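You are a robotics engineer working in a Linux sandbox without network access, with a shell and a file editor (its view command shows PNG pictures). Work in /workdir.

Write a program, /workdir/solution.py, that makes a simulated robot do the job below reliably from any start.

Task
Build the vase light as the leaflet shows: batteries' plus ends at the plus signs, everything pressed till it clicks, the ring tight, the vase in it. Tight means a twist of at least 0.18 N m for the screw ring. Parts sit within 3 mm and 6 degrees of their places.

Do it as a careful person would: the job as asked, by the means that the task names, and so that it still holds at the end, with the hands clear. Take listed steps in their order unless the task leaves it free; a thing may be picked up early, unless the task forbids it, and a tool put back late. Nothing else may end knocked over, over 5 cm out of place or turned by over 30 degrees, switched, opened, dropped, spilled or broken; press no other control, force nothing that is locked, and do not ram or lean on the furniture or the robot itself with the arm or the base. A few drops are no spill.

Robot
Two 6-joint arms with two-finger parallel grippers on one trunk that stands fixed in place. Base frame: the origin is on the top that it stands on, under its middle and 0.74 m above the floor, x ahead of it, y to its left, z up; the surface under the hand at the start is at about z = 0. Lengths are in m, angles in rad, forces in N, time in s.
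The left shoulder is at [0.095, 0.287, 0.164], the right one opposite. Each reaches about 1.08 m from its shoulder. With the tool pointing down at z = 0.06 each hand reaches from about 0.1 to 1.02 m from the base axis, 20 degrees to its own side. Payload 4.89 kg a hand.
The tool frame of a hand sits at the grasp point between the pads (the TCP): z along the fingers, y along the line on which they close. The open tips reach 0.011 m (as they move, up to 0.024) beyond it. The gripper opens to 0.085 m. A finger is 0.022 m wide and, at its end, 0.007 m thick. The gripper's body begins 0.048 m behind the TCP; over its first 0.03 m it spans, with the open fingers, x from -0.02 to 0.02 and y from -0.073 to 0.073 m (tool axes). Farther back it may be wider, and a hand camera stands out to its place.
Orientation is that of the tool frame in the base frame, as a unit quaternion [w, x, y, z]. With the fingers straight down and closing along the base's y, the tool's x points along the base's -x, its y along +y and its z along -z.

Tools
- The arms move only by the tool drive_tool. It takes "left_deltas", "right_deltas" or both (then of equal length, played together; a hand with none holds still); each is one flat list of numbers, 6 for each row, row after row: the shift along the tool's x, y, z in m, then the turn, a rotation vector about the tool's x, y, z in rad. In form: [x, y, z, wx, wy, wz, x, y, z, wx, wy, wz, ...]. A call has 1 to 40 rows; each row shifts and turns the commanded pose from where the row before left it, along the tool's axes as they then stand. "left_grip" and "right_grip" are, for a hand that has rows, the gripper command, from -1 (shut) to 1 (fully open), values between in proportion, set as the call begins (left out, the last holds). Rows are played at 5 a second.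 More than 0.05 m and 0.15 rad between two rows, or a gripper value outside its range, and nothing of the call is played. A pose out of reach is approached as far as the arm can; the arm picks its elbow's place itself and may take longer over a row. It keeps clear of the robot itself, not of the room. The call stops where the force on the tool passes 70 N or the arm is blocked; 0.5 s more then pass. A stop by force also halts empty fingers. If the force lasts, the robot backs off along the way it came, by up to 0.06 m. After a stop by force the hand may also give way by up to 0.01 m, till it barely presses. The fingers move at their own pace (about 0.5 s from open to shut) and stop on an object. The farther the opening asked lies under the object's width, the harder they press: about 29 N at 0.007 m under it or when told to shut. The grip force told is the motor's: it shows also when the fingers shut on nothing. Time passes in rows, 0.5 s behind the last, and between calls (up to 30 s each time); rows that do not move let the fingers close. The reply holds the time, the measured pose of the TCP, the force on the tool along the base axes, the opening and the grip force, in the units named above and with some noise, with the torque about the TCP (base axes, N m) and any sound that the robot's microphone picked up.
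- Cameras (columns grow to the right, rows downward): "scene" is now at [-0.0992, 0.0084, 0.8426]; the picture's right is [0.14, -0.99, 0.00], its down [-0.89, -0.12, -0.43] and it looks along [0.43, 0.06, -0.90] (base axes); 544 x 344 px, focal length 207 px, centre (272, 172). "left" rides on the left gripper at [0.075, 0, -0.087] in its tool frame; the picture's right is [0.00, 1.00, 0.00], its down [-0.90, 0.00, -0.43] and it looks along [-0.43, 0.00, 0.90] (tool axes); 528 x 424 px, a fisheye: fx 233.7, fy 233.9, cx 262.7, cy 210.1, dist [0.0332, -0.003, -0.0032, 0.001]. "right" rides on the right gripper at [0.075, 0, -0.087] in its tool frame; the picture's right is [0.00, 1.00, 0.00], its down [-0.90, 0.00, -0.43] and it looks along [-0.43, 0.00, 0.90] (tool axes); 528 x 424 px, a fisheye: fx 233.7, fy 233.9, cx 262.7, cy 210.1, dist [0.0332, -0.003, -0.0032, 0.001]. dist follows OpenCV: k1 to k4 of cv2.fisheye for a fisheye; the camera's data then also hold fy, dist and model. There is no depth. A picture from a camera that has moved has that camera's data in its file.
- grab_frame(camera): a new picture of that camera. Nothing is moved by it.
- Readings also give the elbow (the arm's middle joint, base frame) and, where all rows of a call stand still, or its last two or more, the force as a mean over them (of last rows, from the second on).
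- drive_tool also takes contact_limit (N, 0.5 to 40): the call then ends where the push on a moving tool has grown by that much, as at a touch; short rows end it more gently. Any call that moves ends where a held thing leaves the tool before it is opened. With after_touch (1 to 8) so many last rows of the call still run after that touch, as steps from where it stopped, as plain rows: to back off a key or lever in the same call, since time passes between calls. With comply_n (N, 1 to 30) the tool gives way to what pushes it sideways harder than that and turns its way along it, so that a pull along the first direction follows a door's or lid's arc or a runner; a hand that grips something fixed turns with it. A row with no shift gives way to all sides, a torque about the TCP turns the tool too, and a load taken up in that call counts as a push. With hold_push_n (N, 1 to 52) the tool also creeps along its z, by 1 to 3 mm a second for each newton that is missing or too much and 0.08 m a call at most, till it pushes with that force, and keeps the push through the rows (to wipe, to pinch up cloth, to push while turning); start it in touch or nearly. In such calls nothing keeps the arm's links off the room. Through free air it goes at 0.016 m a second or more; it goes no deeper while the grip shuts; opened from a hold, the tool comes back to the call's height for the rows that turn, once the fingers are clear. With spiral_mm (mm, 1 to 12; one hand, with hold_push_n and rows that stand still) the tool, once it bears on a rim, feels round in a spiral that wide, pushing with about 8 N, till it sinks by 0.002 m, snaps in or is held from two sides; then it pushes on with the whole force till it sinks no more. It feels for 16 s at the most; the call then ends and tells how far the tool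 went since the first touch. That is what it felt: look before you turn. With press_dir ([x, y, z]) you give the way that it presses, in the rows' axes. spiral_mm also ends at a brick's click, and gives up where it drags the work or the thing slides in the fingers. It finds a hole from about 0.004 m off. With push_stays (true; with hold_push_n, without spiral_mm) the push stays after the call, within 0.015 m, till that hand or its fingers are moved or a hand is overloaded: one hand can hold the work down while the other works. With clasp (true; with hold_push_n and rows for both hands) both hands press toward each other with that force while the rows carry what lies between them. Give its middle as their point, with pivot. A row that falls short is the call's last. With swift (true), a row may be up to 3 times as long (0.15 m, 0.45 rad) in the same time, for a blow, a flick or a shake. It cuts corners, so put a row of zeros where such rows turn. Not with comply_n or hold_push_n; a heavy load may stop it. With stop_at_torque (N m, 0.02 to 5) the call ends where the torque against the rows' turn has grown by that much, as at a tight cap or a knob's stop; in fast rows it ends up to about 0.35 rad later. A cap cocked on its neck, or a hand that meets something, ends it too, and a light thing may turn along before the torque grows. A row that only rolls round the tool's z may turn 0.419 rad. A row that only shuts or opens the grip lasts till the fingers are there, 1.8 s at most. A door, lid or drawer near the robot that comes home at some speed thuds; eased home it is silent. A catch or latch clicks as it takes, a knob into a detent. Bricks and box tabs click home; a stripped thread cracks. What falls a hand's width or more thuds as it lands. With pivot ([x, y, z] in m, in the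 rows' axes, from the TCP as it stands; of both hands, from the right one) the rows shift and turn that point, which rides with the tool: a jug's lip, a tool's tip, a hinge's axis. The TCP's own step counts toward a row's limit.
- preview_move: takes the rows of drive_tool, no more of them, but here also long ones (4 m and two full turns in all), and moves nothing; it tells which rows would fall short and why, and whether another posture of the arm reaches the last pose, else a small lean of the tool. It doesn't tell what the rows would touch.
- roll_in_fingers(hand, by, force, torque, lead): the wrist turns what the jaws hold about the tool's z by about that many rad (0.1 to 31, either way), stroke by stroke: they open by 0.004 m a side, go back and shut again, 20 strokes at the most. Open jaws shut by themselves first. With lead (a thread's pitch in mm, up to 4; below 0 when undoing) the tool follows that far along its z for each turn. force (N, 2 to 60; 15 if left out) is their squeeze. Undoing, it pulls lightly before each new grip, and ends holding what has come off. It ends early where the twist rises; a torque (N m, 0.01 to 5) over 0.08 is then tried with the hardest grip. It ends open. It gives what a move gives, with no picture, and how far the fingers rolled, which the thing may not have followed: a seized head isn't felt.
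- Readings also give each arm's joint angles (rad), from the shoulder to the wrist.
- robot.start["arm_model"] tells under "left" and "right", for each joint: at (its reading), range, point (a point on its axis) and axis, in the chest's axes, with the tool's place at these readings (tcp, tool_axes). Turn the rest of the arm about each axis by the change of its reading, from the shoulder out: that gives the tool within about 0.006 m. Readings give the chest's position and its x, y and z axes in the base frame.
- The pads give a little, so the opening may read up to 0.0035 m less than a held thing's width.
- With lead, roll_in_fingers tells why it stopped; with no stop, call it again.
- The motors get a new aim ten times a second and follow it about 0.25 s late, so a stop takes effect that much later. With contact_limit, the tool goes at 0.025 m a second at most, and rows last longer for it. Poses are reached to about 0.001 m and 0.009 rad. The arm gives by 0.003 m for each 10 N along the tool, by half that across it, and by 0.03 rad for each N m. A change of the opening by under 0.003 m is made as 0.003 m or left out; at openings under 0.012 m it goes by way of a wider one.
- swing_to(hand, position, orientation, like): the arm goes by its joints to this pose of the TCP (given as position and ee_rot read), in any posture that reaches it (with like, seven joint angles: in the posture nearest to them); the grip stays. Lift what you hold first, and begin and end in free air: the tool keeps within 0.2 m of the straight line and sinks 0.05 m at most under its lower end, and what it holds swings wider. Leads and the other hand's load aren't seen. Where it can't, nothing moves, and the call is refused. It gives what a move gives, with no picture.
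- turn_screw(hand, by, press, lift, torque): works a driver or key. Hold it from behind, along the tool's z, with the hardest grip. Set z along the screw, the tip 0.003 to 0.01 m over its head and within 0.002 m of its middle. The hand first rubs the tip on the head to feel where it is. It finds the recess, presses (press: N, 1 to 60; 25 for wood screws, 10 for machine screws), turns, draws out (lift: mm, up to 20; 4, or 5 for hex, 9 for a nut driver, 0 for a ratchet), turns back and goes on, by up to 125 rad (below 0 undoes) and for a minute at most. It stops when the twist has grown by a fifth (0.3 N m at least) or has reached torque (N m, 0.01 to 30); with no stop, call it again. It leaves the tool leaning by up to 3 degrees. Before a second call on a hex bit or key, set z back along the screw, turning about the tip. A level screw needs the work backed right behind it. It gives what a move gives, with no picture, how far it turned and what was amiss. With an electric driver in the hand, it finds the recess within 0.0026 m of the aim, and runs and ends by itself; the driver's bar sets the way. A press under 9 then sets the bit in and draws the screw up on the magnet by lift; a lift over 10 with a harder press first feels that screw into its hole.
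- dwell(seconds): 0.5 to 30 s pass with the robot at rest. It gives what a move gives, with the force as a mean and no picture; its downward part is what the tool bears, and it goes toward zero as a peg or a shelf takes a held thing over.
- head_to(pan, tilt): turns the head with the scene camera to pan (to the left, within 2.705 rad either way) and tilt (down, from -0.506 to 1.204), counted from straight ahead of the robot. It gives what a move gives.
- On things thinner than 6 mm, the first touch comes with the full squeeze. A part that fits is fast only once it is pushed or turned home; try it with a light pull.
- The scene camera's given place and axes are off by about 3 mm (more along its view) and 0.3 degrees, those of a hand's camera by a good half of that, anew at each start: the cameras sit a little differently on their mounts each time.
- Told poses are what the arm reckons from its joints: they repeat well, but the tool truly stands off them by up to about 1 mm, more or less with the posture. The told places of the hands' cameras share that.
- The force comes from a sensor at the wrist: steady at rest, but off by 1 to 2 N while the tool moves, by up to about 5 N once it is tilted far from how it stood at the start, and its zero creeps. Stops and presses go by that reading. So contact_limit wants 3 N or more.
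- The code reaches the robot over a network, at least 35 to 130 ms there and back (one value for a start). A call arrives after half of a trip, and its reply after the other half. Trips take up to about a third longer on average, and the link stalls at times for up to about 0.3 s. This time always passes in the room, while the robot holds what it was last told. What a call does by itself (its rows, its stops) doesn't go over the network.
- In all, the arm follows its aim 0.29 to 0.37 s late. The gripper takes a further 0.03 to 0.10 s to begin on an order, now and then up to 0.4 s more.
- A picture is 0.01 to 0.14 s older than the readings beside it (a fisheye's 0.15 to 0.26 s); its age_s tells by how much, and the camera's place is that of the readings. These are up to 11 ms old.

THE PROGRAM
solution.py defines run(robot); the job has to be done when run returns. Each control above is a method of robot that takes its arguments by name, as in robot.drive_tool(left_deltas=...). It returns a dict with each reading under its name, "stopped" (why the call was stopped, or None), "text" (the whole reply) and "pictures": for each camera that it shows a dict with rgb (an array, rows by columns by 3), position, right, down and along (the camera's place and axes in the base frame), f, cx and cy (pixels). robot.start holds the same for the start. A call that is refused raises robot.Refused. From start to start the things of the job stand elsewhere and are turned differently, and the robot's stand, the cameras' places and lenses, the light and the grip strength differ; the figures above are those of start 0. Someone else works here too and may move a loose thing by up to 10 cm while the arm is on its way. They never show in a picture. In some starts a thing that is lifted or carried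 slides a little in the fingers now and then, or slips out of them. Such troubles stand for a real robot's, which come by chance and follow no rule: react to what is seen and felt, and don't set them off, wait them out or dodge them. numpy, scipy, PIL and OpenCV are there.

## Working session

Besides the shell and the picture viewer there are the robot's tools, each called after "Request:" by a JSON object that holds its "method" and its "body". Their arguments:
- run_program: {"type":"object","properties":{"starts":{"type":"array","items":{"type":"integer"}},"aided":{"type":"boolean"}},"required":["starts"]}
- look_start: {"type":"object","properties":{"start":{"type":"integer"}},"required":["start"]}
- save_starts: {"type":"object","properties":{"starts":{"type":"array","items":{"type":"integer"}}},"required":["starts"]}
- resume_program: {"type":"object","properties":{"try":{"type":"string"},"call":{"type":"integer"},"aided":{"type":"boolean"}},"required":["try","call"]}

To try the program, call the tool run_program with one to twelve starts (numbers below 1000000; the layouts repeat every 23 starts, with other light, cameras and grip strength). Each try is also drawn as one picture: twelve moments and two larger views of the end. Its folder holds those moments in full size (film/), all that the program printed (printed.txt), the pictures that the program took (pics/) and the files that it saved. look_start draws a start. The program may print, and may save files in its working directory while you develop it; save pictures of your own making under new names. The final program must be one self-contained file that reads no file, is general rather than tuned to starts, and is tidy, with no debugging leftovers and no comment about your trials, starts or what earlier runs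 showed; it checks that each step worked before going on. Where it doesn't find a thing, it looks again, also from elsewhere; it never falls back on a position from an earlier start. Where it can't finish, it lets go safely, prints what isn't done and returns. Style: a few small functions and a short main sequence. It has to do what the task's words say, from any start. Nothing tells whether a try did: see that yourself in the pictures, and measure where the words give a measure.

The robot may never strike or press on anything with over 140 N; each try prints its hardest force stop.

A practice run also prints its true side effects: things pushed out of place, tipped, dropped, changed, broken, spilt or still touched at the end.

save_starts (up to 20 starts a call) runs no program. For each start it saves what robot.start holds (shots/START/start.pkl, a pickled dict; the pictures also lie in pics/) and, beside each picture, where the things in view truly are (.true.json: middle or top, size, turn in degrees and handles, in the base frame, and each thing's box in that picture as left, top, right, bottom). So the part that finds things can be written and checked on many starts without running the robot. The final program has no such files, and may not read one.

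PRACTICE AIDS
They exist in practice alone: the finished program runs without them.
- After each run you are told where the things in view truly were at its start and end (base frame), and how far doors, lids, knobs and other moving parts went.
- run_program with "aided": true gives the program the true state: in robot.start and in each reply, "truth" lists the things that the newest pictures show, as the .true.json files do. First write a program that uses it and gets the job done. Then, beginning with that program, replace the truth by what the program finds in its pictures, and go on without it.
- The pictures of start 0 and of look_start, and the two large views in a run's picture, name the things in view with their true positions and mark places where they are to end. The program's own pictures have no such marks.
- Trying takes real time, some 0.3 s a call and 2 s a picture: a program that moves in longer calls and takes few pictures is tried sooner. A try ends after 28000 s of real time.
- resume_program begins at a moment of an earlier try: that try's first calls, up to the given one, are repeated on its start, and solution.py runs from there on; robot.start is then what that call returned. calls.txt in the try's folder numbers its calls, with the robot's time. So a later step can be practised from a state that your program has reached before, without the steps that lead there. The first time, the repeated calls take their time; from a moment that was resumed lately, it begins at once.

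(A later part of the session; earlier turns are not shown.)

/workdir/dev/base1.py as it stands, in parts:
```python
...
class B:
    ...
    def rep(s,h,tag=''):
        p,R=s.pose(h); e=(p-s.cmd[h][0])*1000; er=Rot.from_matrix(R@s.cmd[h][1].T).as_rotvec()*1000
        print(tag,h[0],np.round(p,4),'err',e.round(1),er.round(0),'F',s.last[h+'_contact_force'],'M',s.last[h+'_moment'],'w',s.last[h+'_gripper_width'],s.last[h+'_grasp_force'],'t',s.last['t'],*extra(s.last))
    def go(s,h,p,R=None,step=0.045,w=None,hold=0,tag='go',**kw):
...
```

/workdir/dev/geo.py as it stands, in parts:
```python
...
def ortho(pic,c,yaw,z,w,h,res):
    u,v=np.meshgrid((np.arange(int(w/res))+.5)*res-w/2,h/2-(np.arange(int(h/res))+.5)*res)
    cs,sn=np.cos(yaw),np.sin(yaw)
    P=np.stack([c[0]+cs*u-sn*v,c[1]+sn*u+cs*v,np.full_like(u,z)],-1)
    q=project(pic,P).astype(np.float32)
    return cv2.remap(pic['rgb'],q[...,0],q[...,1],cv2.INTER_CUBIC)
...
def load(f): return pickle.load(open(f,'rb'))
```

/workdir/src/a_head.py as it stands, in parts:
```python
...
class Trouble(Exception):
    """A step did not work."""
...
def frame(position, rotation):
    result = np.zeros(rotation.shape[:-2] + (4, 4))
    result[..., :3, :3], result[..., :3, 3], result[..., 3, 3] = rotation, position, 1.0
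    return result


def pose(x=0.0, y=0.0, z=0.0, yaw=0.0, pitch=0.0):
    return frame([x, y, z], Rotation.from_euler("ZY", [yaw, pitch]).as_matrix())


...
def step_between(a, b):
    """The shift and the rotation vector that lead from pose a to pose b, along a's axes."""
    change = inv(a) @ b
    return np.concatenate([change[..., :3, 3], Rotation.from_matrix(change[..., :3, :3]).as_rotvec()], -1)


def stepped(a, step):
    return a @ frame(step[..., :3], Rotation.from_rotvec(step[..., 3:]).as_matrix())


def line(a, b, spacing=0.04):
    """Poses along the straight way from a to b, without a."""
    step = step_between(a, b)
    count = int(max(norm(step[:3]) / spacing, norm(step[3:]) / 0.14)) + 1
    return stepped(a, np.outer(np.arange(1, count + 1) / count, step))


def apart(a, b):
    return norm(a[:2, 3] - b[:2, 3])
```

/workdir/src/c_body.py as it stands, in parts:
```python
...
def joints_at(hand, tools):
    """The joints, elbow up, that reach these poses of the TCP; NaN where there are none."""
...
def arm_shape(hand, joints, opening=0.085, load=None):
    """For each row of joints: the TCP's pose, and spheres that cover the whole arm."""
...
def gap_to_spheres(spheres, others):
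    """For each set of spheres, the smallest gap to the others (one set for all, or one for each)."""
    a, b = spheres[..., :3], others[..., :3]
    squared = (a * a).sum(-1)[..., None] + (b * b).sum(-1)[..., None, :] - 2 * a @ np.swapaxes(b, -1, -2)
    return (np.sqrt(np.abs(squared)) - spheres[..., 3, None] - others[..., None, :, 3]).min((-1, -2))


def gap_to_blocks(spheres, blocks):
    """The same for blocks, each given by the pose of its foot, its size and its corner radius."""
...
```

```bash
cd /workdir; grep -h -B1 -A1 -i -E "stop|heard|command" runs/008_start0/printed.txt | cut -c1-420 | head -60; tail -5 runs/008_start0/calls.txt; grep -v "^go\|^fine" runs/010_start0/printed.txt | cut -c1-330 | head -50
```

```text
go l [ 0.1786 -0.0171  0.0651] err [-0.2  0.2  0.1] [-0.  2. -0.] F [-0.4, -0.6, 0.4] M [0.09, -0.06, -0.01] w 0.014 29.1 t 20.7
touch l [ 0.1791 -0.0172  0.0441] err [0.3 0.1 9.1] [-0.  2. -0.] F [0.9, -1.1, -1.8] M [0.05, 0.04, -0.01] w 0.014 29.0 t 23.9 stopped in row 13 (left hand): the force on the tool changed by as much as was asked; the commanded pose now lies on the row's line, as far along as the tool got
probe l [ 0.1791 -0.0172  0.0441] err [0. 0. 1.] [0. 0. 0.] F [0.2, -0.3, 0.0] M [0.05, 0.03, -0.03] w 0.014 29.3 t 25.3
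--
probe l [ 0.179  -0.0177  0.042 ] err [-0.1 -0.5  3.9] [0. 0. 0.] F [0.0, 1.7, 5.9] M [0.05, 0.06, 0.01] w 0.014 28.8 t 32.0
probe l [ 0.1793 -0.0175  0.0403] err [ 0.2 -0.3  3.2] [0. 0. 0.] F [-0.5, 1.3, 6.3] M [0.12, -0.01, -0.01] w 0.014 29.5 t 33.3 heard: snap
probe l [ 0.1792 -0.0175  0.0401] err [ 0.1 -0.3  4. ] [ 0. -4.  0.] F [1.5, 2.3, 8.2] M [0.11, -0.13, 0.0] w 0.014 29.1 t 34.7
--
go l [0.177  0.0145 0.0667] err [-0.1 -0.1  1.7] [ 0.  0. -0.] F [-0.2, -0.5, 0.2] M [0.08, -0.02, -0.01] w 0.014 29.0 t 72.7
touch l [0.1765 0.0143 0.0466] err [-0.6 -0.3 11.6] [-2. -0. -0.] F [-1.1, -0.9, -1.3] M [0.09, -0.11, -0.01] w 0.014 28.7 t 75.8 stopped in row 12 (left hand): the force on the tool changed by as much as was asked; the commanded pose now lies on the row's line, as far along as the tool got
probe l [0.1765 0.0142 0.0466] err [ 0.  -0.1  1. ] [ 2.  0. -0.] F [-0.7, -0.3, 0.7] M [0.06, -0.08, -0.01] w 0.014 29.1 t 77.1
--
probe l [0.1766 0.0144 0.0437] err [0.1 0.1 3.1] [ 2. -2.  0.] F [-1.0, 1.5, 6.2] M [0.06, 0.01, 0.0] w 0.014 29.6 t 83.8
probe l [0.1768 0.0142 0.0427] err [ 0.3 -0.1  3.1] [ 2. -2.  0.] F [-1.4, 1.3, 6.0] M [0.07, -0.05, -0.01] w 0.014 28.9 t 85.2 heard: snap
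probe l [0.1767 0.0143 0.0419] err [0.2 0.  3.3] [ 2.  0. -0.] F [-1.1, 1.4, 6.4] M [0.01, -0.02, 0.0] w 0.014 29.0 t 86.5
--
fine l [ 0.1777 -0.0013  0.0664] err [0.7 0.  0.4] [ 4. -1. -1.] F [0.1, -0.1, 0.3] M [0.02, 0.02, -0.03] w 0.014 28.6 t 128.5
touch l [ 0.1779 -0.0021  0.0616] err [ 0.9 -0.8 10.6] [ 1. -1. -1.] F [0.0, -0.3, 0.9] M [-0.07, -0.02, -0.01] w 0.014 29.2 t 130.2 stopped in row 5 (left hand): the force on the tool changed by as much as was asked; the commanded pose now lies on the row's line, as far along as the tool got
probe l [ 0.1779 -0.0019  0.0616] err [0.  0.2 1. ] [-1. -1. -0.] F [0.2, -2.3, 2.7] M [-0.1, 0.04, -0.02] w 0.014 29.0 t 131.5
--
probe l [ 0.178  -0.0021  0.0613] err [0.1 0.  5.7] [-1. -1. -0.] F [-1.4, 0.3, 16.2] M [0.0, 0.04, -0.02] w 0.014 27.8 t 138.3
probe l [ 0.1779 -0.0021  0.0605] err [0.  0.  5.9] [-1. -1. -0.] F [-2.3, 0.0, 16.5] M [-0.01, -0.03, -0.01] w 0.014 29.0 t 139.6 heard: snap
probe l [ 0.1779 -0.0021  0.0605] err [0.  0.  6.9] [-1. -1. -0.] F [-2.6, 0.8, 19.3] M [0.03, 0.01, -0.02] w 0.014 28.5 t 141.0
--
fine r [0.1716 0.1125 0.0849] err [ 0.1  0.7 -0.1] [-2.  0.  0.] F [-0.2, 0.1, 0.0] M [0.0, -0.03, 0.01] w 0.0316 28.5 t 169.1
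touch r [0.1716 0.1128 0.0761] err [ 0.1  1.  21.1] [0. 0. 0.] F [0.1, 0.8, 0.9] M [0.03, -0.03, 0.01] w 0.0316 28.7 t 171.2 stopped in row 7 (right hand): the force on the tool changed by as much as was asked; the commanded pose now lies on the row's line, as far along as the tool got
probe r [0.1716 0.1128 0.076 ] err [0.  0.  0.9] [-2.  0.  0.] F [-0.2, -0.3, 3.6] M [0.06, -0.02, 0.01] w 0.0316 28.6 t 172.6
--
probe r [0.1718 0.1129 0.0708] err [0.2 0.1 5.7] [-2.  0.  0.] F [-1.6, -3.7, 16.2] M [-0.1, 0.06, 0.01] w 0.0316 29.3 t 186.0
probe r [0.1717 0.1127 0.0672] err [ 0.1 -0.1  3.1] [2. 0. 0.] F [-1.3, 0.7, 9.6] M [0.02, 0.03, 0.0] w 0.0316 28.3 t 187.3 heard: snap
probe r [0.1717 0.1128 0.0671] err [0.1 0.  4. ] [-2.  0.  0.] F [-1.0, -2.3, 11.7] M [0.0, 0.02, 0.02] w 0.0316 28.4 t 188.6
--
fine r [0.172  0.1126 0.0847] err [ 0.7 -0.7 -0.3] [ 2. -2.  0.] F [-0.6, 0.2, 0.6] M [-0.02, -0.08, 0.02] w 0.0406 28.4 t 216.1
touch r [0.172  0.1122 0.068 ] err [ 0.7 -1.1 13. ] [ 2. -2.  0.] F [0.0, 0.1, 1.0] M [0.04, -0.01, 0.01] w 0.0406 28.2 t 219.0 stopped in row 11 (right hand): the force on the tool changed by as much as was asked; the commanded pose now lies on the row's line, as far along as the tool got
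probe r [0.172  0.1122 0.068 ] err [0. 0. 1.] [0. 0. 0.] F [0.0, -1.0, 3.4] M [0.08, 0.05, 0.01] w 0.0406 29.1 t 220.3
--
fine r [0.1721 0.1116 0.0898] err [ 0.6 -0.2 -0.2] [0. 4. 0.] F [-0.1, 0.5, -0.5] M [-0.06, -0.02, 0.01] w 0.0562 28.4 t 260.9
touch r [0.172  0.1121 0.069 ] err [ 0.5  0.3 19. ] [-4.  4.  0.] F [-0.7, 0.4, 1.5] M [-0.07, -0.05, 0.01] w 0.0558 28.1 t 264.0 stopped in row 12 (right hand): the force on the tool changed by as much as was asked; the commanded pose now lies on the row's line, as far along as the tool got
   TRUTH walnut plinth [0.187, 0.051, 0.021] 93.0 0 [0.0, 0.042]
--
roll r [0.1718 0.1122 0.0646] err [-0.2  0.1 -4.4] [  1.  11. 569.] F [0.5, 0.0, 0.3] M [0.01, 0.08, 0.02] w 0.0694 0.0 t 315.9 fingers rolled: 12.008 strokes: 6
['stopped', 'text', 't', 'chest position', 'chest axes', 'head pan, tilt', 'fingers rolled', 'strokes', 'truth', 'pictures']
   TRUTH walnut plinth [0.187, 0.051, 0.021] 93.0 0 [0.0, 0.042]
   TRUTH screw ring [0.172, 0.112, 0.052] -68.0 0 [0.036, 0.068]
roll r [0.1724 0.1118 0.0645] err [ 0.6 -0.4 -0.1] [  2.   1. 321.] F [-0.1, -0.1, 0.2] M [0.03, -0.02, 0.01] w 0.0686 0.0 t 329.8 fingers rolled: 0.559 strokes: 2 stopped: the twist at the wrist rose to the torque asked for
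['stopped', 'text', 't', 'chest position', 'chest axes', 'head pan, tilt', 'fingers rolled', 'strokes', 'truth', 'pictures']
   TRUTH walnut plinth [0.182, 0.05, 0.021] 87.0 0 [0.0, 0.042]
   TRUTH screw ring [0.173, 0.112, 0.052] -116.0 0 [0.036, 0.068]
roll r [0.172  0.112  0.0644] err [-0.4  0.2 -0.1] [ -5.  -0. -43.] F [0.2, 0.4, 0.6] M [-0.04, 0.04, 0.01] w 0.0686 0.1 t 341.7 fingers rolled: 0.0 strokes: 2 stopped: the twist at the wrist rose to the torque asked for
['stopped', 'text', 't', 'chest position', 'chest axes', 'head pan, tilt', 'fingers rolled', 'strokes', 'truth', 'pictures']
   TRUTH walnut plinth [0.178, 0.049, 0.021] 85.0 0 [0.0, 0.042]
197 316.0 s grab_frame
198 329.8 s roll_in_fingers
199 329.8 s grab_frame
200 341.7 s roll_in_fingers
201 341.8 s grab_frame
turn 1.8 r [0.1727 0.1124 0.0684] err [ 0.7  0.5 -0.8] [ 4. -1. -2.] F [-0.2, 2.1, 4.7] M [0.03, 0.01, 0.04] w 0.0558 27.6 t 265.9
      q7 2.913
   TRUTH walnut plinth [0.187, 0.051, 0.021] 93.0 0 [0.0, 0.042]
   TRUTH screw ring [0.172, 0.112, 0.055] 160.0 0 [0.039, 0.071]
open r [0.1727 0.1124 0.0683] err [ 0.   0.  -0.1] [-0.  0. -2.] F [-0.2, -0.1, 0.3] M [0.02, -0.02, 0.01] w 0.0659 0.0 t 268.2
turn -5.0 r [0.1723 0.1117 0.0659] err [-0.4 -0.7 -2.5] [-2. -1.  1.] F [0.3, -0.4, 0.8] M [0.07, 0.05, 0.01] w 0.0659 0.2 t 271.5
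      q7 -2.086
shut r [0.1721 0.1114 0.0662] err [-0.6 -1.  -2.2] [-4. -1.  3.] F [-0.3, 0.4, 0.7] M [-0.03, -0.03, 0.0] w 0.0558 28.3 t 273.2
turn 5.0 r [0.1724 0.1112 0.0644] err [-0.3 -1.2 -4. ] [-5. -4.  3.] F [-1.6, -6.7, 11.6] M [0.0, -0.02, 0.04] w 0.0558 28.6 t 279.0
      q7 2.915
   TRUTH walnut plinth [0.187, 0.05, 0.021] 93.0 0 [0.0, 0.042]
   TRUTH screw ring [0.172, 0.112, 0.054] -127.0 0 [0.038, 0.07]
open r [0.1724 0.1112 0.0644] err [0. 0. 0.] [-0. -0. -4.] F [0.1, -0.3, 0.6] M [0.06, 0.02, 0.01] w 0.0659 0.2 t 281.0
turn -5.0 r [0.1722 0.1122 0.06  ] err [-0.2  1.  -4.4] [-4.  1.  3.] F [0.0, -0.3, 0.6] M [0.05, 0.0, 0.01] w 0.0659 0.1 t 284.4
      q7 -2.087
shut r [0.172  0.1117 0.0601] err [-0.4  0.5 -4.3] [0. 1. 1.] F [-0.5, -0.3, 1.7] M [-0.38, 0.07, 0.03] w 0.055 29.0 t 286.1
turn 5.0 r [0.1721 0.1118 0.0585] err [-0.3  0.6 -5.9] [ 5.  4. -0.] F [-1.8, -4.4, 12.9] M [0.0, 0.02, 0.04] w 0.055 28.2 t 292.2
      q7 2.909
   TRUTH walnut plinth [0.187, 0.05, 0.021] 93.0 0 [0.0, 0.042]
   TRUTH screw ring [0.172, 0.112, 0.052] -55.0 0 [0.036, 0.068]
open r [0.1722 0.1119 0.0585] err [0.1 0.1 0. ] [0. 0. 0.] F [-0.1, -0.4, 0.0] M [0.08, -0.02, 0.01] w 0.0663 0.2 t 294.3
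turn -5.0 r [0.172  0.1116 0.0541] err [-0.1 -0.2 -4.4] [-4. -1.  1.] F [0.2, 0.7, 0.5] M [-0.09, 0.04, 0.01] w 0.0663 0.1 t 297.6
      q7 -2.087
shut r [0.1717 0.1115 0.0544] err [-0.4 -0.3 -4.1] [-4.  1.  3.] F [-0.1, -2.2, 0.4] M [-0.5, -0.06, -0.01] w 0.0562 29.2 t 299.4
turn 5.0 r [0.1716 0.1115 0.0517] err [-0.5 -0.3 -6.8] [-7.000e+00 -1.000e+00 -2.128e+03] F [-0.9, -0.2, 0.5] M [-0.04, -0.08, -0.04] w 0.055 25.6 t 301.1 stopped in row 6 (right hand): the torque grew by the amount asked; the commanded pose is now the measured one
      q7 -1.243
   TRUTH walnut plinth [0.187, 0.05, 0.021] 93.0 0 [0.0, 0.042]
   TRUTH screw ring [0.171, 0.112, 0.052] -94.0 0 [0.036, 0.068]
dwell r [0.1716 0.1114 0.0517] err [ 0.  -0.1  0. ] [ 3.  1. 23.] F [0.5, 0.2, 0.4] M [0.08, 0.07, 0.0] w 0.055 25.6 t 302.2
turn 0.05 r [0.1717 0.1119 0.0498] err [ 0.1  0.4 -1.9] [ 2. -1. 17.] F [-1.4, -4.4, 9.0] M [0.07, 0.03, -0.01] w 0.0542 24.5 t 303.8
      q7 -1.21
turn 0.05 r [0.1719 0.1116 0.0498] err [ 0.2 -0.3  0. ] [-1. -2. 13.] F [-1.6, -6.8, 16.4] M [-0.31, 0.29, 0.16] w 0.0542 24.5 t 305.3
      q7 -1.171
turn 0.05 r [0.172  0.1115 0.0498] err [ 0.1 -0.1  0. ] [0. 0. 2.] F [-1.6, -7.1, 16.5] M [-0.19, 0.31, 0.26] w 0.0538 23.1 t 307.0
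      q7 -1.124
turn 0.05 r [0.172  0.1115 0.0498] err [0. 0. 0.] [1. 2. 1.] F [-3.0, -6.0, 15.3] M [-0.19, -0.01, 0.34] w 0.0538 23.4 t 308.6
      q7 -1.077
turn 0.05 r [0.172  0.1114 0.0498] err [ 0.  -0.1  0. ] [-1. -2.  4.] F [-2.0, -6.7, 15.7] M [-0.23, 0.18, 0.51] w 0.0538 22.7 t 310.2
      q7 -1.028
   TRUTH walnut plinth [0.187, 0.05, 0.021] 93.0 0 [0.0, 0.042]
   TRUTH screw ring [0.171, 0.112, 0.052] -102.0 0 [0.036, 0.068]
open r [0.172  0.1114 0.0498] err [0. 0. 0.] [ 0.  0. -3.] F [0.4, 0.1, 0.0] M [-0.01, 0.06, 0.0] w 0.0753 0.1 t 312.6
   TRUTH walnut plinth [0.187, 0.05, 0.021] 93.0 0 [0.0, 0.042]
   TRUTH diffuser cap [0.171, 0.112, 0.05] -129.0 0 [0.042, 0.057]
   TRUTH screw ring [0.171, 0.112, 0.052] -102.0 0 [0.036, 0.068]
turn 1.332 r [0.1721 0.1114 0.1929] err [ 0.1  0.  -6.9] [  4.   2. -16.] F [0.6, 0.0, 0.1] M [0.02, 0.09, 0.01] w 0.0753 0.1 t 316.7
      q7 0.318
grip r [0.1234 0.2594 0.0242] err [ 1.8  1.2 -5.8] [ -4.   2. -15.] F [0.2, -0.6, 0.4] M [0.1, 0.03, 0.02] w 0.0211 28.8 t 327.9
touch r [0.2224 0.065  0.0629] err [-1.1 -0.9 14.9] [  2.   8. -10.] F [0.0, 0.1, 0.9] M [-0.02, 0.02, 0.01] w 0.0211 29.0 t 337.5 stopped in row 7 (right hand): the force on the tool changed by as much as was asked; the commanded pose now lies on the row's line, as far along as the tool got
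probe r [0.2224 0.0648 0.0624] err [ 0.  -0.2  0.5] [0. 0. 0.] F [-0.3, -1.5, 2.0] M [-0.03, 0.0, 0.0] w 0.0211 29.1 t 338.9
```

```bash
cd /workdir; cat > src/e_arm.py <<'E'

# ---------------------------------------------------------------------------- moving an arm

HOVER, NEAR = 0.15, 0.045  # how far behind its goal the tool stands for a first and a last look
OVER_CLUTTER = (pose(), (4.0, 4.0, 0.11), 0.0)
RANDOM = np.random.default_rng(0)


def backed(tool, by):
    return tool @ pose(z=-by)


def approach(tool):
    return np.array([backed(tool, by) for by in np.linspace(HOVER, 0, 5)])


class Arm:
    def __init__(self, robot, hand, room):
        self.robot, self.hand, self.room = robot, hand, room
        self.reading = robot.start
        self.aim = self.tool
        self.opening = self.read("gripper_width")
        self.other = None       # the other arm
        self.load = None        # the part in the fingers
        self.held = None        # its pose in the tool's frame
        self.mount = None       # how the camera truly sits, once measured
        self.clicked = False

    def read(self, name):
        return np.array(self.reading[f"{self.hand}_{name}"])

    @property
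    def tool(self):
        return frame(self.read("position"), Rotation.from_quat(np.roll(self.read("ee_rot"), -1)).as_matrix())

    def spheres(self, tools=None):
        joints = joints_at(self.hand, self.aim[None] if tools is None else tools)
        return arm_shape(self.hand, joints, self.opening, self.load)[1]

    def drive(self, poses=(), opening=None, rest=0, **options):
        """Plays the poses as rows; tells whether the call was stopped on the way."""
        poses = np.array([self.aim, *poses])
        poses = np.concatenate([poses, poses[[-1] * rest]])
        if opening is not None:
            self.opening = opening
            options[f"{self.hand}_grip"] = float(np.clip(opening / 0.0425 - 1, -1, 1))
        for first in range(0, len(poses) - 1, 40):
            leg = poses[first:first + 41]
            options[f"{self.hand}_deltas"] = step_between(leg[:-1], leg[1:]).ravel().tolist()
            self.reading = self.robot.drive_tool(**options)
            self.clicked |= any(word in self.reading["text"] for word in ("snap", "click"))
            self.aim = leg[-1]
            if "on the row's line" in self.reading["text"]:
                way = step_between(leg[0], leg[-1])[:3]
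                self.aim = stepped(leg[0], np.r_[way * (step_between(leg[0], self.tool)[:3] @ way) / (way @ way), 0, 0, 0])
            elif self.reading["stopped"] or "commanded pose" in self.reading["text"]:
                self.aim = self.tool
            if self.reading["stopped"]:
                return True
        return False

    def follow(self, poses, opening=None):
        """A move through free air, which has to arrive."""
        if self.drive(poses, opening, rest=2) or norm(step_between(poses[-1], self.tool)[:3]) > 0.006:
            self.aim = self.tool
            raise Trouble(f"the {self.hand} hand did not arrive ({self.reading['stopped'] or 'out of reach'})")

    def move(self, goal, opening=None):
        self.follow(line(self.aim, goal), opening)

    def settle(self, goal):
        """Moves to the goal and takes out the last fraction of a millimetre across the tool."""
        self.move(goal)
        for _ in range(2):
            error = step_between(self.tool, goal)
            if norm(error[:2]) > 0.0004:
                self.move(self.aim @ pose(*error[:2], yaw=error[5]))

    def feel(self, depth, force=5.0, spacing=0.003):
        """Goes straight ahead by up to this depth; tells whether it met this force."""
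        return self.drive(line(self.aim, backed(self.aim, -depth), spacing), contact_limit=force)

    def clearance(self, joints, blocks, opening, load=None, other=None):
        """For each row of joints, the room that the arm has; below 0 where it can't stand so."""
        spheres = arm_shape(self.hand, np.nan_to_num(joints), opening, load)[1]
        other = self.other.spheres()[0, COLUMN] if other is None else other
        gaps = [gap_to_blocks(spheres[:, COLUMN.stop:], blocks),
                gap_to_spheres(spheres[:, COLUMN.stop:], other) - 0.02,
                gap_to_spheres(spheres[:, HAND], spheres[:, TRUNK]) - 0.025]
        return np.where(((joints >= JOINT_LOW) & (joints <= JOINT_HIGH)).all(1), np.min(gaps, 0), -1.0)

    def route(self, goal):
        """Joint waypoints from here to the goal that pass over the table's things, or None."""
        blocks, other = self.room.blocks(), self.other.spheres()[0]

        def room_at(joints):
            above = gap_to_blocks(arm_shape(self.hand, np.nan_to_num(joints), self.opening, self.load)[1][:, HAND], [OVER_CLUTTER])
            return np.minimum(above, self.clearance(joints, blocks, self.opening, self.load, other))

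        ends = joints_at(self.hand, np.array([self.aim, goal]))
        room_at_ends = room_at(ends)

        def is_clear(joints):
            from_ends = cdist(joints * JOINT_COST, ends * JOINT_COST)
            return room_at(joints) > np.minimum(0.02, (room_at_ends - 0.003 + 0.03 * from_ends).min(1))

        vias = ends[RANDOM.integers(2, size=300)] + RANDOM.normal(size=(300, 6)) * [0.6, 0.4, 0.5, 0, 0, 0.8]
        raised = joints_at(self.hand, np.array([pose(z=z) @ tool for z in (0.06, 0.15) for tool in (self.aim, goal)]))
        vias = np.vstack([np.nan_to_num(raised), vias])
        nodes = np.vstack([ends, vias[is_clear(vias)]])
        cost = cdist(nodes * JOINT_COST, nodes * JOINT_COST) + 0.15
        for _ in range(250):
            distance, previous = dijkstra(cost, indices=1, return_predecessors=True)
            if np.isinf(distance[0]):
                break
            path = [0]
            while path[-1] != 1:
                path.append(previous[path[-1]])
            blocked = [(a, b) for a, b in zip(path, path[1:])
                       if not is_clear(np.linspace(nodes[a], nodes[b], int(cost[a, b] / 0.04))).all()]
            if not blocked:
                return nodes[path]
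            for a, b in blocked:
                cost[a, b] = cost[b, a] = np.inf
        return None

    def run_route(self, waypoints, opening=None):
        poses = []
        for a, b in zip(waypoints, waypoints[1:]):
            tools = arm_shape(self.hand, np.linspace(a, b, 400))[0]
            steps = step_between(tools[:-1], tools[1:])
            rows = np.cumsum(np.maximum(norm(steps[:, :3], axis=1) / 0.043, norm(steps[:, 3:], axis=1) / 0.13))
            count = int(rows[-1]) + 1
            poses += [*tools[1 + np.searchsorted(rows, rows[-1] * np.arange(1, count) / count)], tools[-1], tools[-1]]
        self.follow(poses[:-1], opening)

    def stand_aside(self, spheres):
        """Takes this arm well away from the spheres, if it is near them."""
        if gap_to_spheres(self.spheres(), spheres)[0] > 0.06:
            return
        here = joints_at(self.hand, self.aim)
        stands = np.array([[heading, lift, elbow, 0, 0, here[5]] for heading in np.linspace(-2.8, 2.8, 29)
                           for lift, elbow in [(-0.1, 1.7), (-0.5, 1.9), (0.2, 1.3), (-0.15, 2.0), (0.2, 1.65)]])
        room = self.clearance(stands, self.room.blocks(), self.opening, self.load, self.other.spheres()[0])
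        away = gap_to_spheres(arm_shape(self.hand, stands, self.opening, self.load)[1][:, COLUMN.stop:], spheres)
        merit = np.minimum(away, 0.2) - 0.02 * norm((stands - here) * JOINT_COST, axis=1)
        for i in [i for i in np.argsort(-merit) if room[i] > 0.04][:6]:
            waypoints = self.route(arm_shape(self.hand, stands[[i]])[0][0])
            if waypoints is not None:
                return self.run_route(waypoints)

    def travel(self, tools, opening=None):
        """Goes to the first of these poses, with the other arm out of the way of them all."""
        self.other.stand_aside(self.spheres(np.array(tools))[:, COLUMN.stop:].reshape(-1, 4))
        waypoints = self.route(tools[0])
        if waypoints is None:
            sweep = np.linspace(*joints_at(self.hand, np.array([self.aim, tools[0]])), 12)
            self.other.stand_aside(arm_shape(self.hand, sweep)[1][:, COLUMN.stop:].reshape(-1, 4))
            waypoints = self.route(tools[0])
        if waypoints is None:
            raise Trouble(f"the {self.hand} arm finds no free way")
        self.run_route(waypoints, opening)

    def rate(self, tools, blocks, opening):
        """How well each of these poses, and the way down to it, suits this arm; -inf if not at all."""
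        joints = joints_at(self.hand, np.concatenate([approach(tool) for tool in tools]))
        room = self.clearance(joints, blocks, opening).reshape(len(tools), -1).min(1)
        joints = np.nan_to_num(joints.reshape(len(tools), -1, 6)[:, 0])
        way = norm((joints - joints_at(self.hand, self.aim)) * JOINT_COST, axis=1)
        stretch = np.maximum(1.0 - joints[:, 2], 0)
        return np.where(room > 0.002, np.minimum(room, 0.03) / 0.01 - way - 2 * stretch, -np.inf)

E
cat > src/f_job.py <<'E'

# ---------------------------------------------------------------------------- choosing grips and places

def spins(part):
    """The turns about its upright that leave a part the same to the fingers."""
    return [pose(yaw=yaw) for yaw in np.linspace(0, 2 * np.pi, 24 if part.is_round else 2, endpoint=False)]


def grips(part, lean=0.0):
    """Poses of the TCP in the part's frame."""
    return np.array([spin @ pose(z=part.grip_height, pitch=lean) @ TOOL_DOWN for spin in spins(part)])


def seat_on(plinth, part):
    return plinth @ pose(*part.seat)


def rate_picks(arm, part, place, held):
    return arm.rate(place @ held, arm.room.blocks(without=[part]), part.opening)


def rate_seats(arm, part, plinth):
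    under = [p for p in STEPS if p.seat[:2] == part.seat[:2] or p.kind == "battery"]
    blocks = arm.room.blocks(without=[PLINTH, part] + [p for p in under if p in arm.room.fitted])
    return arm.rate(seat_on(plinth, part) @ grips(part), blocks, part.grip_width + 0.008)


def direct_grip(arms, part, place, plinth):
    """The arm and the grip that can both take the part from this place and seat it, or None."""
    options = []
    for arm in arms:
        seats = rate_seats(arm, part, plinth)
        merit = rate_picks(arm, part, place, grips(part)) + (seats if part.kind == "battery" else seats.max())
        merit += RANDOM.uniform(0, 0.5, len(merit)) + 1.5 * (arm.mount is not None)
        options.append((merit.max(), arm, grips(part)[merit.argmax()]))
    merit, arm, grip = max(options, key=lambda option: option[0])
    return (arm, grip) if np.isfinite(merit) else None


def any_grip(arms, part, place):
    """The arm and the most upright grip that can take the part from this place."""
    held = np.concatenate([grips(part, lean) for lean in (0, -0.2, 0.2, -0.35, 0.35, -0.5, 0.5)])
    lean = np.arccos(-held[:, 2, 2].clip(-1, 1))
    merit = np.array([rate_picks(arm, part, place, held) - 8 * lean for arm in arms])
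    if np.isinf(merit).all():
        raise Trouble(f"no hand gets at the {part.name}")
    which, i = np.unravel_index(np.argmax(merit + RANDOM.uniform(0, 0.5, merit.shape)), merit.shape)
    return arms[which], held[i]


def free_spot(arm, part, near, suits):
    """A bare place on the table where this arm can set its load down and that suits."""
    room = arm.room
    spots = [pose(*(near[:2, 3] + RANDOM.normal(0, 0.15, 2)), 0, RANDOM.uniform(-np.pi, np.pi)) for _ in range(1500)]
    for spot in sorted(spots, key=lambda spot: apart(spot, near)):
        if room.is_bare(spot, part, 0.04) and rate_picks(arm, part, spot, inv(arm.held)[None])[0] > -2 and suits(spot):
            return spot
    raise Trouble(f"there is no free place for the {part.name}")


# ---------------------------------------------------------------------------- the steps

def take(arm, part, grip):
    """Grips the part; False if it is not where it was, and needs a new plan."""
    room, expected = arm.room, arm.room.places[part]
    arm.travel(approach(expected @ grip), part.opening)
    for height in (HOVER, NEAR):
        if height == NEAR:
            arm.move(backed(room.places[part] @ grip, NEAR))
        if not room.locate(arm, part) or norm(step_between(expected, room.places[part]) * [1, 1, 1, 0, 0, 0.05]) > 0.02:
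            arm.move(backed(arm.aim, HOVER - height))
            return False
    goal = room.places[part] @ grip
    arm.settle(backed(goal, 0.03))
    if arm.feel(0.03, spacing=0.004) and step_between(arm.tool, goal)[2] > 0.003:
        raise Trouble(f"a finger came down on something beside the {part.name}")
    arm.drive(opening=0.0, rest=1)
    arm.opening, arm.load, arm.held = part.grip_width, part, inv(arm.tool) @ room.places.pop(part)
    check_grip(arm)
    return True


def check_grip(arm):
    part, width = arm.load, arm.read("gripper_width")
    if abs(width - part.grip_width) > 0.004:
        arm.load = None
        arm.room.lost(part, arm.tool)
        raise Trouble(f"the {part.name} is not in the fingers")


def lift(arm):
    arm.move(backed(arm.aim, HOVER))
    check_grip(arm)


def release(arm, rise=HOVER):
    part = arm.load
    arm.room.places[part] = arm.tool @ arm.held
    arm.drive(opening=part.grip_width + (0.006 if part.kind == "battery" else 0.012), rest=1)
    arm.load = None
    arm.move(backed(arm.aim, rise))


def set_down(arm, spot):
    goal = spot @ inv(arm.held)
    arm.travel(approach(goal))
    check_grip(arm)
    arm.move(pose(z=0.015) @ goal)
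    arm.drive(line(arm.aim, pose(z=-0.006) @ goal, 0.002), contact_limit=4)
    release(arm)


def shift_plinth(arms, part):
    """Slides the plinth by its collar to where the part can be seated."""
    room = arms[0].room
    handle = replace(PLINTH, size=(0.045, 0.045, 0.042), grip_height=0.055, grip_width=0.044, opening=0.06)
    raise Trouble("shift not written")


def fetch(arms, part):
    """Ends with the part in a hand that can seat it; a part that lies awkwardly is first moved."""
    room = arms[0].room
    for _ in range(8):
        place, plinth = room.search(arms, part), room.search(arms, PLINTH)
        plan = direct_grip(arms, part, place, plinth)
        if not plan and (part.kind == "battery" or all(np.isinf(rate_seats(arm, part, plinth)).all() for arm in arms)):
            shift_plinth(arms, part)
            continue
        arm, grip = plan or any_grip(arms, part, place)
        if arm.mount is None:
            room.calibrate(arm)
        elif take(arm, part, grip):
            lift(arm)
            if plan:
                return arm
            set_down(arm, free_spot(arm, part, place, lambda spot: direct_grip(arms, part, spot, plinth)))
    raise Trouble(f"the {part.name} could not be picked up")


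def bring_over_seat(arm):
    """Carries the load to just over its seat; gives the TCP's pose with the part at home."""
    room, part = arm.room, arm.load
    for _ in range(4):
        plinth = room.search([arm], PLINTH)
        merit = rate_seats(arm, part, plinth)
        if part.kind == "battery":
            merit[1 if arm.held[0, 0] < 0 else 0] = -np.inf
        if part == RING:
            merit += 3 * joints_at(arm.hand, seat_on(plinth, part) @ grips(part))[:, 5]
        if not np.isfinite(merit).any():
            break
        grip = grips(part)[np.nanargmax(merit)]
        offset = (grip @ arm.held)[:3, 3]
        own = arm.held if not part.is_round else None
        def home():
            tool = seat_on(room.places[PLINTH], part) @ grip
            return tool @ pose(*(inv(grip)[:3, 3] - arm.held[:3, 3]))
        arm.travel(approach(home()))
        for height in (HOVER, NEAR):
            if height == NEAR:
                arm.move(backed(home(), NEAR))
            check_grip(arm)
            if not room.locate(arm, PLINTH) or apart(seat_on(plinth, part), seat_on(room.places[PLINTH], part)) > 0.02:
                arm.move(backed(arm.aim, HOVER - height))
                break
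        else:
            return home()
    raise Trouble(f"the {part.name} can't be brought over its place")


def seat(arm):
    part = arm.load
    home = bring_over_seat(arm)
    arm.settle(backed(home, 0.018))
    arm.clicked = False
    arm.feel(0.024, 5, 0.002)
    print(part.name, "touch", (step_between(arm.tool, home)[:3] * 1000).round(1))
    if part.clicks:
        arm.feel(step_between(arm.tool, home)[2] + 0.012, 22, 0.0012)
        print(part.name, "pressed", (step_between(arm.tool, home)[:3] * 1000).round(1), arm.clicked)
    if step_between(arm.tool, home)[2] > 0.003:
        arm.move(backed(home, HOVER))
        raise Trouble(f"the {part.name} does not go in")
    if part == RING:
        screw_down(arm)
    release(arm, NEAR)
    arm.room.fitted.append(part)
    arm.room.locate(arm, PLINTH)
    arm.move(backed(arm.aim, HOVER - NEAR))
    if part.clicks and not arm.clicked:
        print("NO CLICK", part.name)


def screw_down(arm):
    """Turns the ring, which stands on its thread, stroke by stroke till it is tight."""
    start, turned, angle = arm.aim, 0.0, 0.0
    angles = np.arange(-6, 6.01, 0.1)
    joints = joints_at(arm.hand, np.array([start @ pose(yaw=a) for a in angles]))
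    joints[:, 5] = joints_at(arm.hand, start)[5] - angles
    blocks = arm.room.blocks(without=[PLINTH] + arm.room.fitted)
    blocked = angles[arm.clearance(joints, blocks, 0.068, other=arm.other.spheres()[0]) < 0.001]
    first, last = blocked[blocked < -0.05].max(initial=-6) + 0.1, blocked[blocked > 0.05].min(initial=6) - 0.1

    def turn_to(goal, pace, press, **options):
        stroke = np.linspace(angle, goal, int(abs(goal - angle) / pace) + 2)[1:]
        sunk = (turned + np.maximum(stroke - angle, 0)) * 0.002 / (2 * np.pi)
        stopped = arm.drive([start @ pose(z=z + press, yaw=a) for a, z in zip(stroke, sunk)], **options)
        return joints_at(arm.hand, start)[5] - joints_at(arm.hand, arm.aim)[5], stopped

    stopped = False
    while not stopped:
        if turned > 17:
            raise Trouble("the ring does not get tight")
        if angle > last - 0.2:
            arm.drive(opening=0.068, rest=1)
            angle, _ = turn_to(first, 0.4, 0)
            arm.drive(opening=0.0, rest=1)
        fast = turned < 11
        now, stopped = turn_to(min(last, angle + 11.3 - turned) if fast else last, 0.3 if fast else 0.08, 0.0015, stop_at_torque=0.12)
        turned, angle = turned + now - angle, now
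        print("ring", turned, angle, arm.read("moment"), arm.read("contact_force"))
    arm.drive(line(arm.aim, backed(arm.aim, -0.005)), rest=2)
    slack = arm.read("moment")[2]
    for _ in range(10):
        arm.drive([arm.aim @ pose(yaw=0.04)], rest=2)
        print("tighten", slack, arm.read("moment"), arm.read("contact_force"))
        if arm.read("moment")[2] > 0.32:
            break
    arm.drive(line(arm.aim, backed(arm.aim, 0.005)))


def fit(arms, part):
    for attempt in range(4):
        try:
            return seat(next((arm for arm in arms if arm.load), None) or fetch(arms, part))
        except Trouble as trouble:
            print(f"{part.name}: {trouble}")
            for arm in arms:
                if not arm.load:
                    arm.drive(opening=part.opening, rest=1)
                arm.drive(line(arm.aim, pose(z=max(0.0, 0.2 - arm.aim[2, 3])) @ arm.aim))
    raise Trouble(f"the {part.name} is not in its place")


def run(robot):
    room = Room(robot)
    arms = [Arm(robot, hand, room) for hand in SIDE]
    arms[0].other, arms[1].other = arms[1], arms[0]
    try:
        for arm in arms:
            arm.move(pose(z=0.1) @ arm.aim)
        room.survey(arms)
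        for part in STEPS:
            fit(arms, part)
    except Trouble as trouble:
        print("Not done:", trouble)
E
cat > dev/t.py <<'E'
import sys; sys.path.insert(0,'dev'); sys.path.insert(0,'.')
from geo import *; from sheet import sheet; from layouts import layout
import json
print(json.load(open('shots/0/pics/000_scene.true.json')).keys())
C=[]
for s in range(60):
    d=load(f'shots/{s}/start.pkl'); pic=d['pictures']['scene']
    o=ortho(pic,[0.3,0.1],0,0,0.4,0.8,0.005).reshape(-1,3).astype(float)+1; l=np.log(o)
    w=(l[:,0]-l[:,2]>0.25)&(l[:,0]-l[:,1]>0.03)&(o[:,1]>50)
    a=l[w,0]-l[w,1]; b=l[w,1]-l[w,2]
    print(s,np.median(o[w],0),round(w.mean(),2),np.percentile(a,[5,50,95]).round(2),np.percentile(b,[5,50,95]).round(2))
E
python3 dev/t.py
```

```text
dict_keys(['time_s', 'things'])
0 [109.  92.  67.] 0.8 [0.14 0.17 0.21] [0.26 0.31 0.37]
1 [93. 77. 56.] 0.68 [0.14 0.19 0.23] [0.25 0.33 0.4 ]
2 [114.  97.  72.] 0.83 [0.13 0.16 0.2 ] [0.25 0.3  0.36]
3 [99. 83. 61.] 0.63 [0.15 0.18 0.23] [0.23 0.31 0.4 ]
4 [109.  92.  70.] 0.84 [0.13 0.17 0.21] [0.22 0.28 0.34]
5 [108.  92.  68.] 0.7 [0.12 0.15 0.2 ] [0.24 0.3  0.37]
6 [113.  91.  66.] 0.81 [0.18 0.21 0.24] [0.28 0.33 0.39]
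7 [96. 78. 56.] 0.67 [0.18 0.22 0.26] [0.25 0.34 0.41]
8 [116. 101.  75.] 0.85 [0.11 0.14 0.18] [0.24 0.29 0.35]
9 [102.  87.  65.] 0.67 [0.12 0.15 0.2 ] [0.22 0.29 0.37]
10 [93. 80. 58.] 0.67 [0.12 0.15 0.18] [0.24 0.31 0.38]
11 [103.  88.  66.] 0.83 [0.11 0.15 0.19] [0.23 0.29 0.36]
12 [91. 75. 54.] 0.69 [0.16 0.19 0.22] [0.28 0.33 0.39]
13 [97. 78. 56.] 0.66 [0.17 0.21 0.27] [0.23 0.34 0.43]
14 [92. 75. 54.] 0.63 [0.15 0.2  0.26] [0.2  0.34 0.43]
15 [94. 79. 57.] 0.67 [0.13 0.17 0.23] [0.22 0.33 0.42]
16 [102.  87.  63.] 0.69 [0.12 0.16 0.22] [0.21 0.31 0.39]
17 [100.  84.  62.] 0.7 [0.15 0.18 0.21] [0.25 0.3  0.36]
18 [92. 80. 62.] 0.62 [0.1  0.13 0.17] [0.2  0.25 0.34]
19 [105.  86.  62.] 0.79 [0.16 0.19 0.23] [0.27 0.32 0.38]
20 [90. 76. 56.] 0.59 [0.13 0.17 0.21] [0.19 0.3  0.39]
21 [99. 83. 59.] 0.81 [0.14 0.17 0.22] [0.28 0.34 0.41]
22 [111.  92.  68.] 0.81 [0.15 0.18 0.22] [0.25 0.3  0.36]
23 [104.  89.  67.] 0.76 [0.12 0.15 0.19] [0.24 0.29 0.35]
24 [96. 80. 56.] 0.68 [0.15 0.18 0.21] [0.3  0.36 0.42]
25 [108.  93.  70.] 0.82 [0.12 0.15 0.19] [0.24 0.29 0.35]
26 [110.  92.  67.] 0.74 [0.15 0.18 0.23] [0.22 0.32 0.4 ]
27 [112.  94.  68.] 0.79 [0.13 0.17 0.21] [0.26 0.32 0.39]
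28 [103.  85.  58.] 0.8 [0.16 0.19 0.23] [0.31 0.37 0.43]
29 [120.  95.  67.] 0.81 [0.2  0.23 0.26] [0.31 0.36 0.42]
30 [109.  92.  67.] 0.72 [0.14 0.17 0.22] [0.25 0.31 0.39]
31 [107.  96.  73.] 0.84 [0.07 0.11 0.14] [0.23 0.28 0.34]
32 [107.  90.  66.] 0.69 [0.14 0.17 0.22] [0.19 0.31 0.38]
33 [95. 81. 59.] 0.73 [0.12 0.15 0.2 ] [0.23 0.31 0.4 ]
34 [105.  90.  68.] 0.82 [0.12 0.15 0.18] [0.24 0.29 0.34]
35 [97. 81. 57.] 0.72 [0.16 0.19 0.21] [0.3  0.36 0.41]
36 [96. 80. 57.] 0.62 [0.14 0.17 0.21] [0.22 0.34 0.41]
37 [97. 82. 61.] 0.69 [0.14 0.17 0.22] [0.2  0.29 0.37]
38 [90. 77. 56.] 0.65 [0.13 0.16 0.21] [0.22 0.31 0.4 ]
39 [102.  82.  58.] 0.71 [0.18 0.22 0.26] [0.21 0.35 0.42]
40 [99. 85. 64.] 0.73 [0.12 0.15 0.19] [0.23 0.29 0.36]
41 [95. 82. 62.] 0.65 [0.11 0.14 0.2 ] [0.21 0.28 0.37]
42 [114.  94.  70.] 0.79 [0.15 0.18 0.22] [0.25 0.3  0.36]
43 [90. 76. 57.] 0.61 [0.13 0.16 0.21] [0.2  0.29 0.38]
44 [107.  86.  62.] 0.82 [0.17 0.21 0.25] [0.27 0.33 0.4 ]
45 [113.  95.  70.] 0.87 [0.13 0.16 0.21] [0.26 0.32 0.38]
46 [121.  98.  70.] 0.8 [0.18 0.21 0.28] [0.27 0.33 0.41]
47 [101.  87.  65.] 0.67 [0.12 0.15 0.2 ] [0.23 0.29 0.34]
48 [91. 78. 58.] 0.75 [0.11 0.16 0.2 ] [0.24 0.3  0.38]
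49 [92. 78. 59.] 0.61 [0.13 0.16 0.21] [0.22 0.29 0.37]
50 [114.  97.  71.] 0.8 [0.14 0.17 0.2 ] [0.26 0.31 0.36]
51 [107.  89.  63.] 0.81 [0.14 0.18 0.23] [0.28 0.34 0.41]
52 [117.  95.  64.] 0.81 [0.18 0.21 0.24] [0.34 0.38 0.44]
53 [95. 77. 54.] 0.71 [0.17 0.21 0.25] [0.27 0.37 0.45]
54 [112.  93.  67.] 0.83 [0.14 0.18 0.21] [0.29 0.34 0.4 ]
55 [107.  88.  64.] 0.56 [0.16 0.2  0.23] [0.24 0.32 0.4 ]
56 [98. 88. 67.] 0.77 [0.08 0.11 0.16] [0.2  0.27 0.35]
57 [103.  87.  63.] 0.83 [0.13 0.17 0.2 ] [0.26 0.32 0.38]
58 [103.  88.  64.] 0.73 [0.13 0.16 0.19] [0.26 0.32 0.37]
59 [118.  94.  67.] 0.75 [0.17 0.22 0.26] [0.16 0.34 0.41]
```

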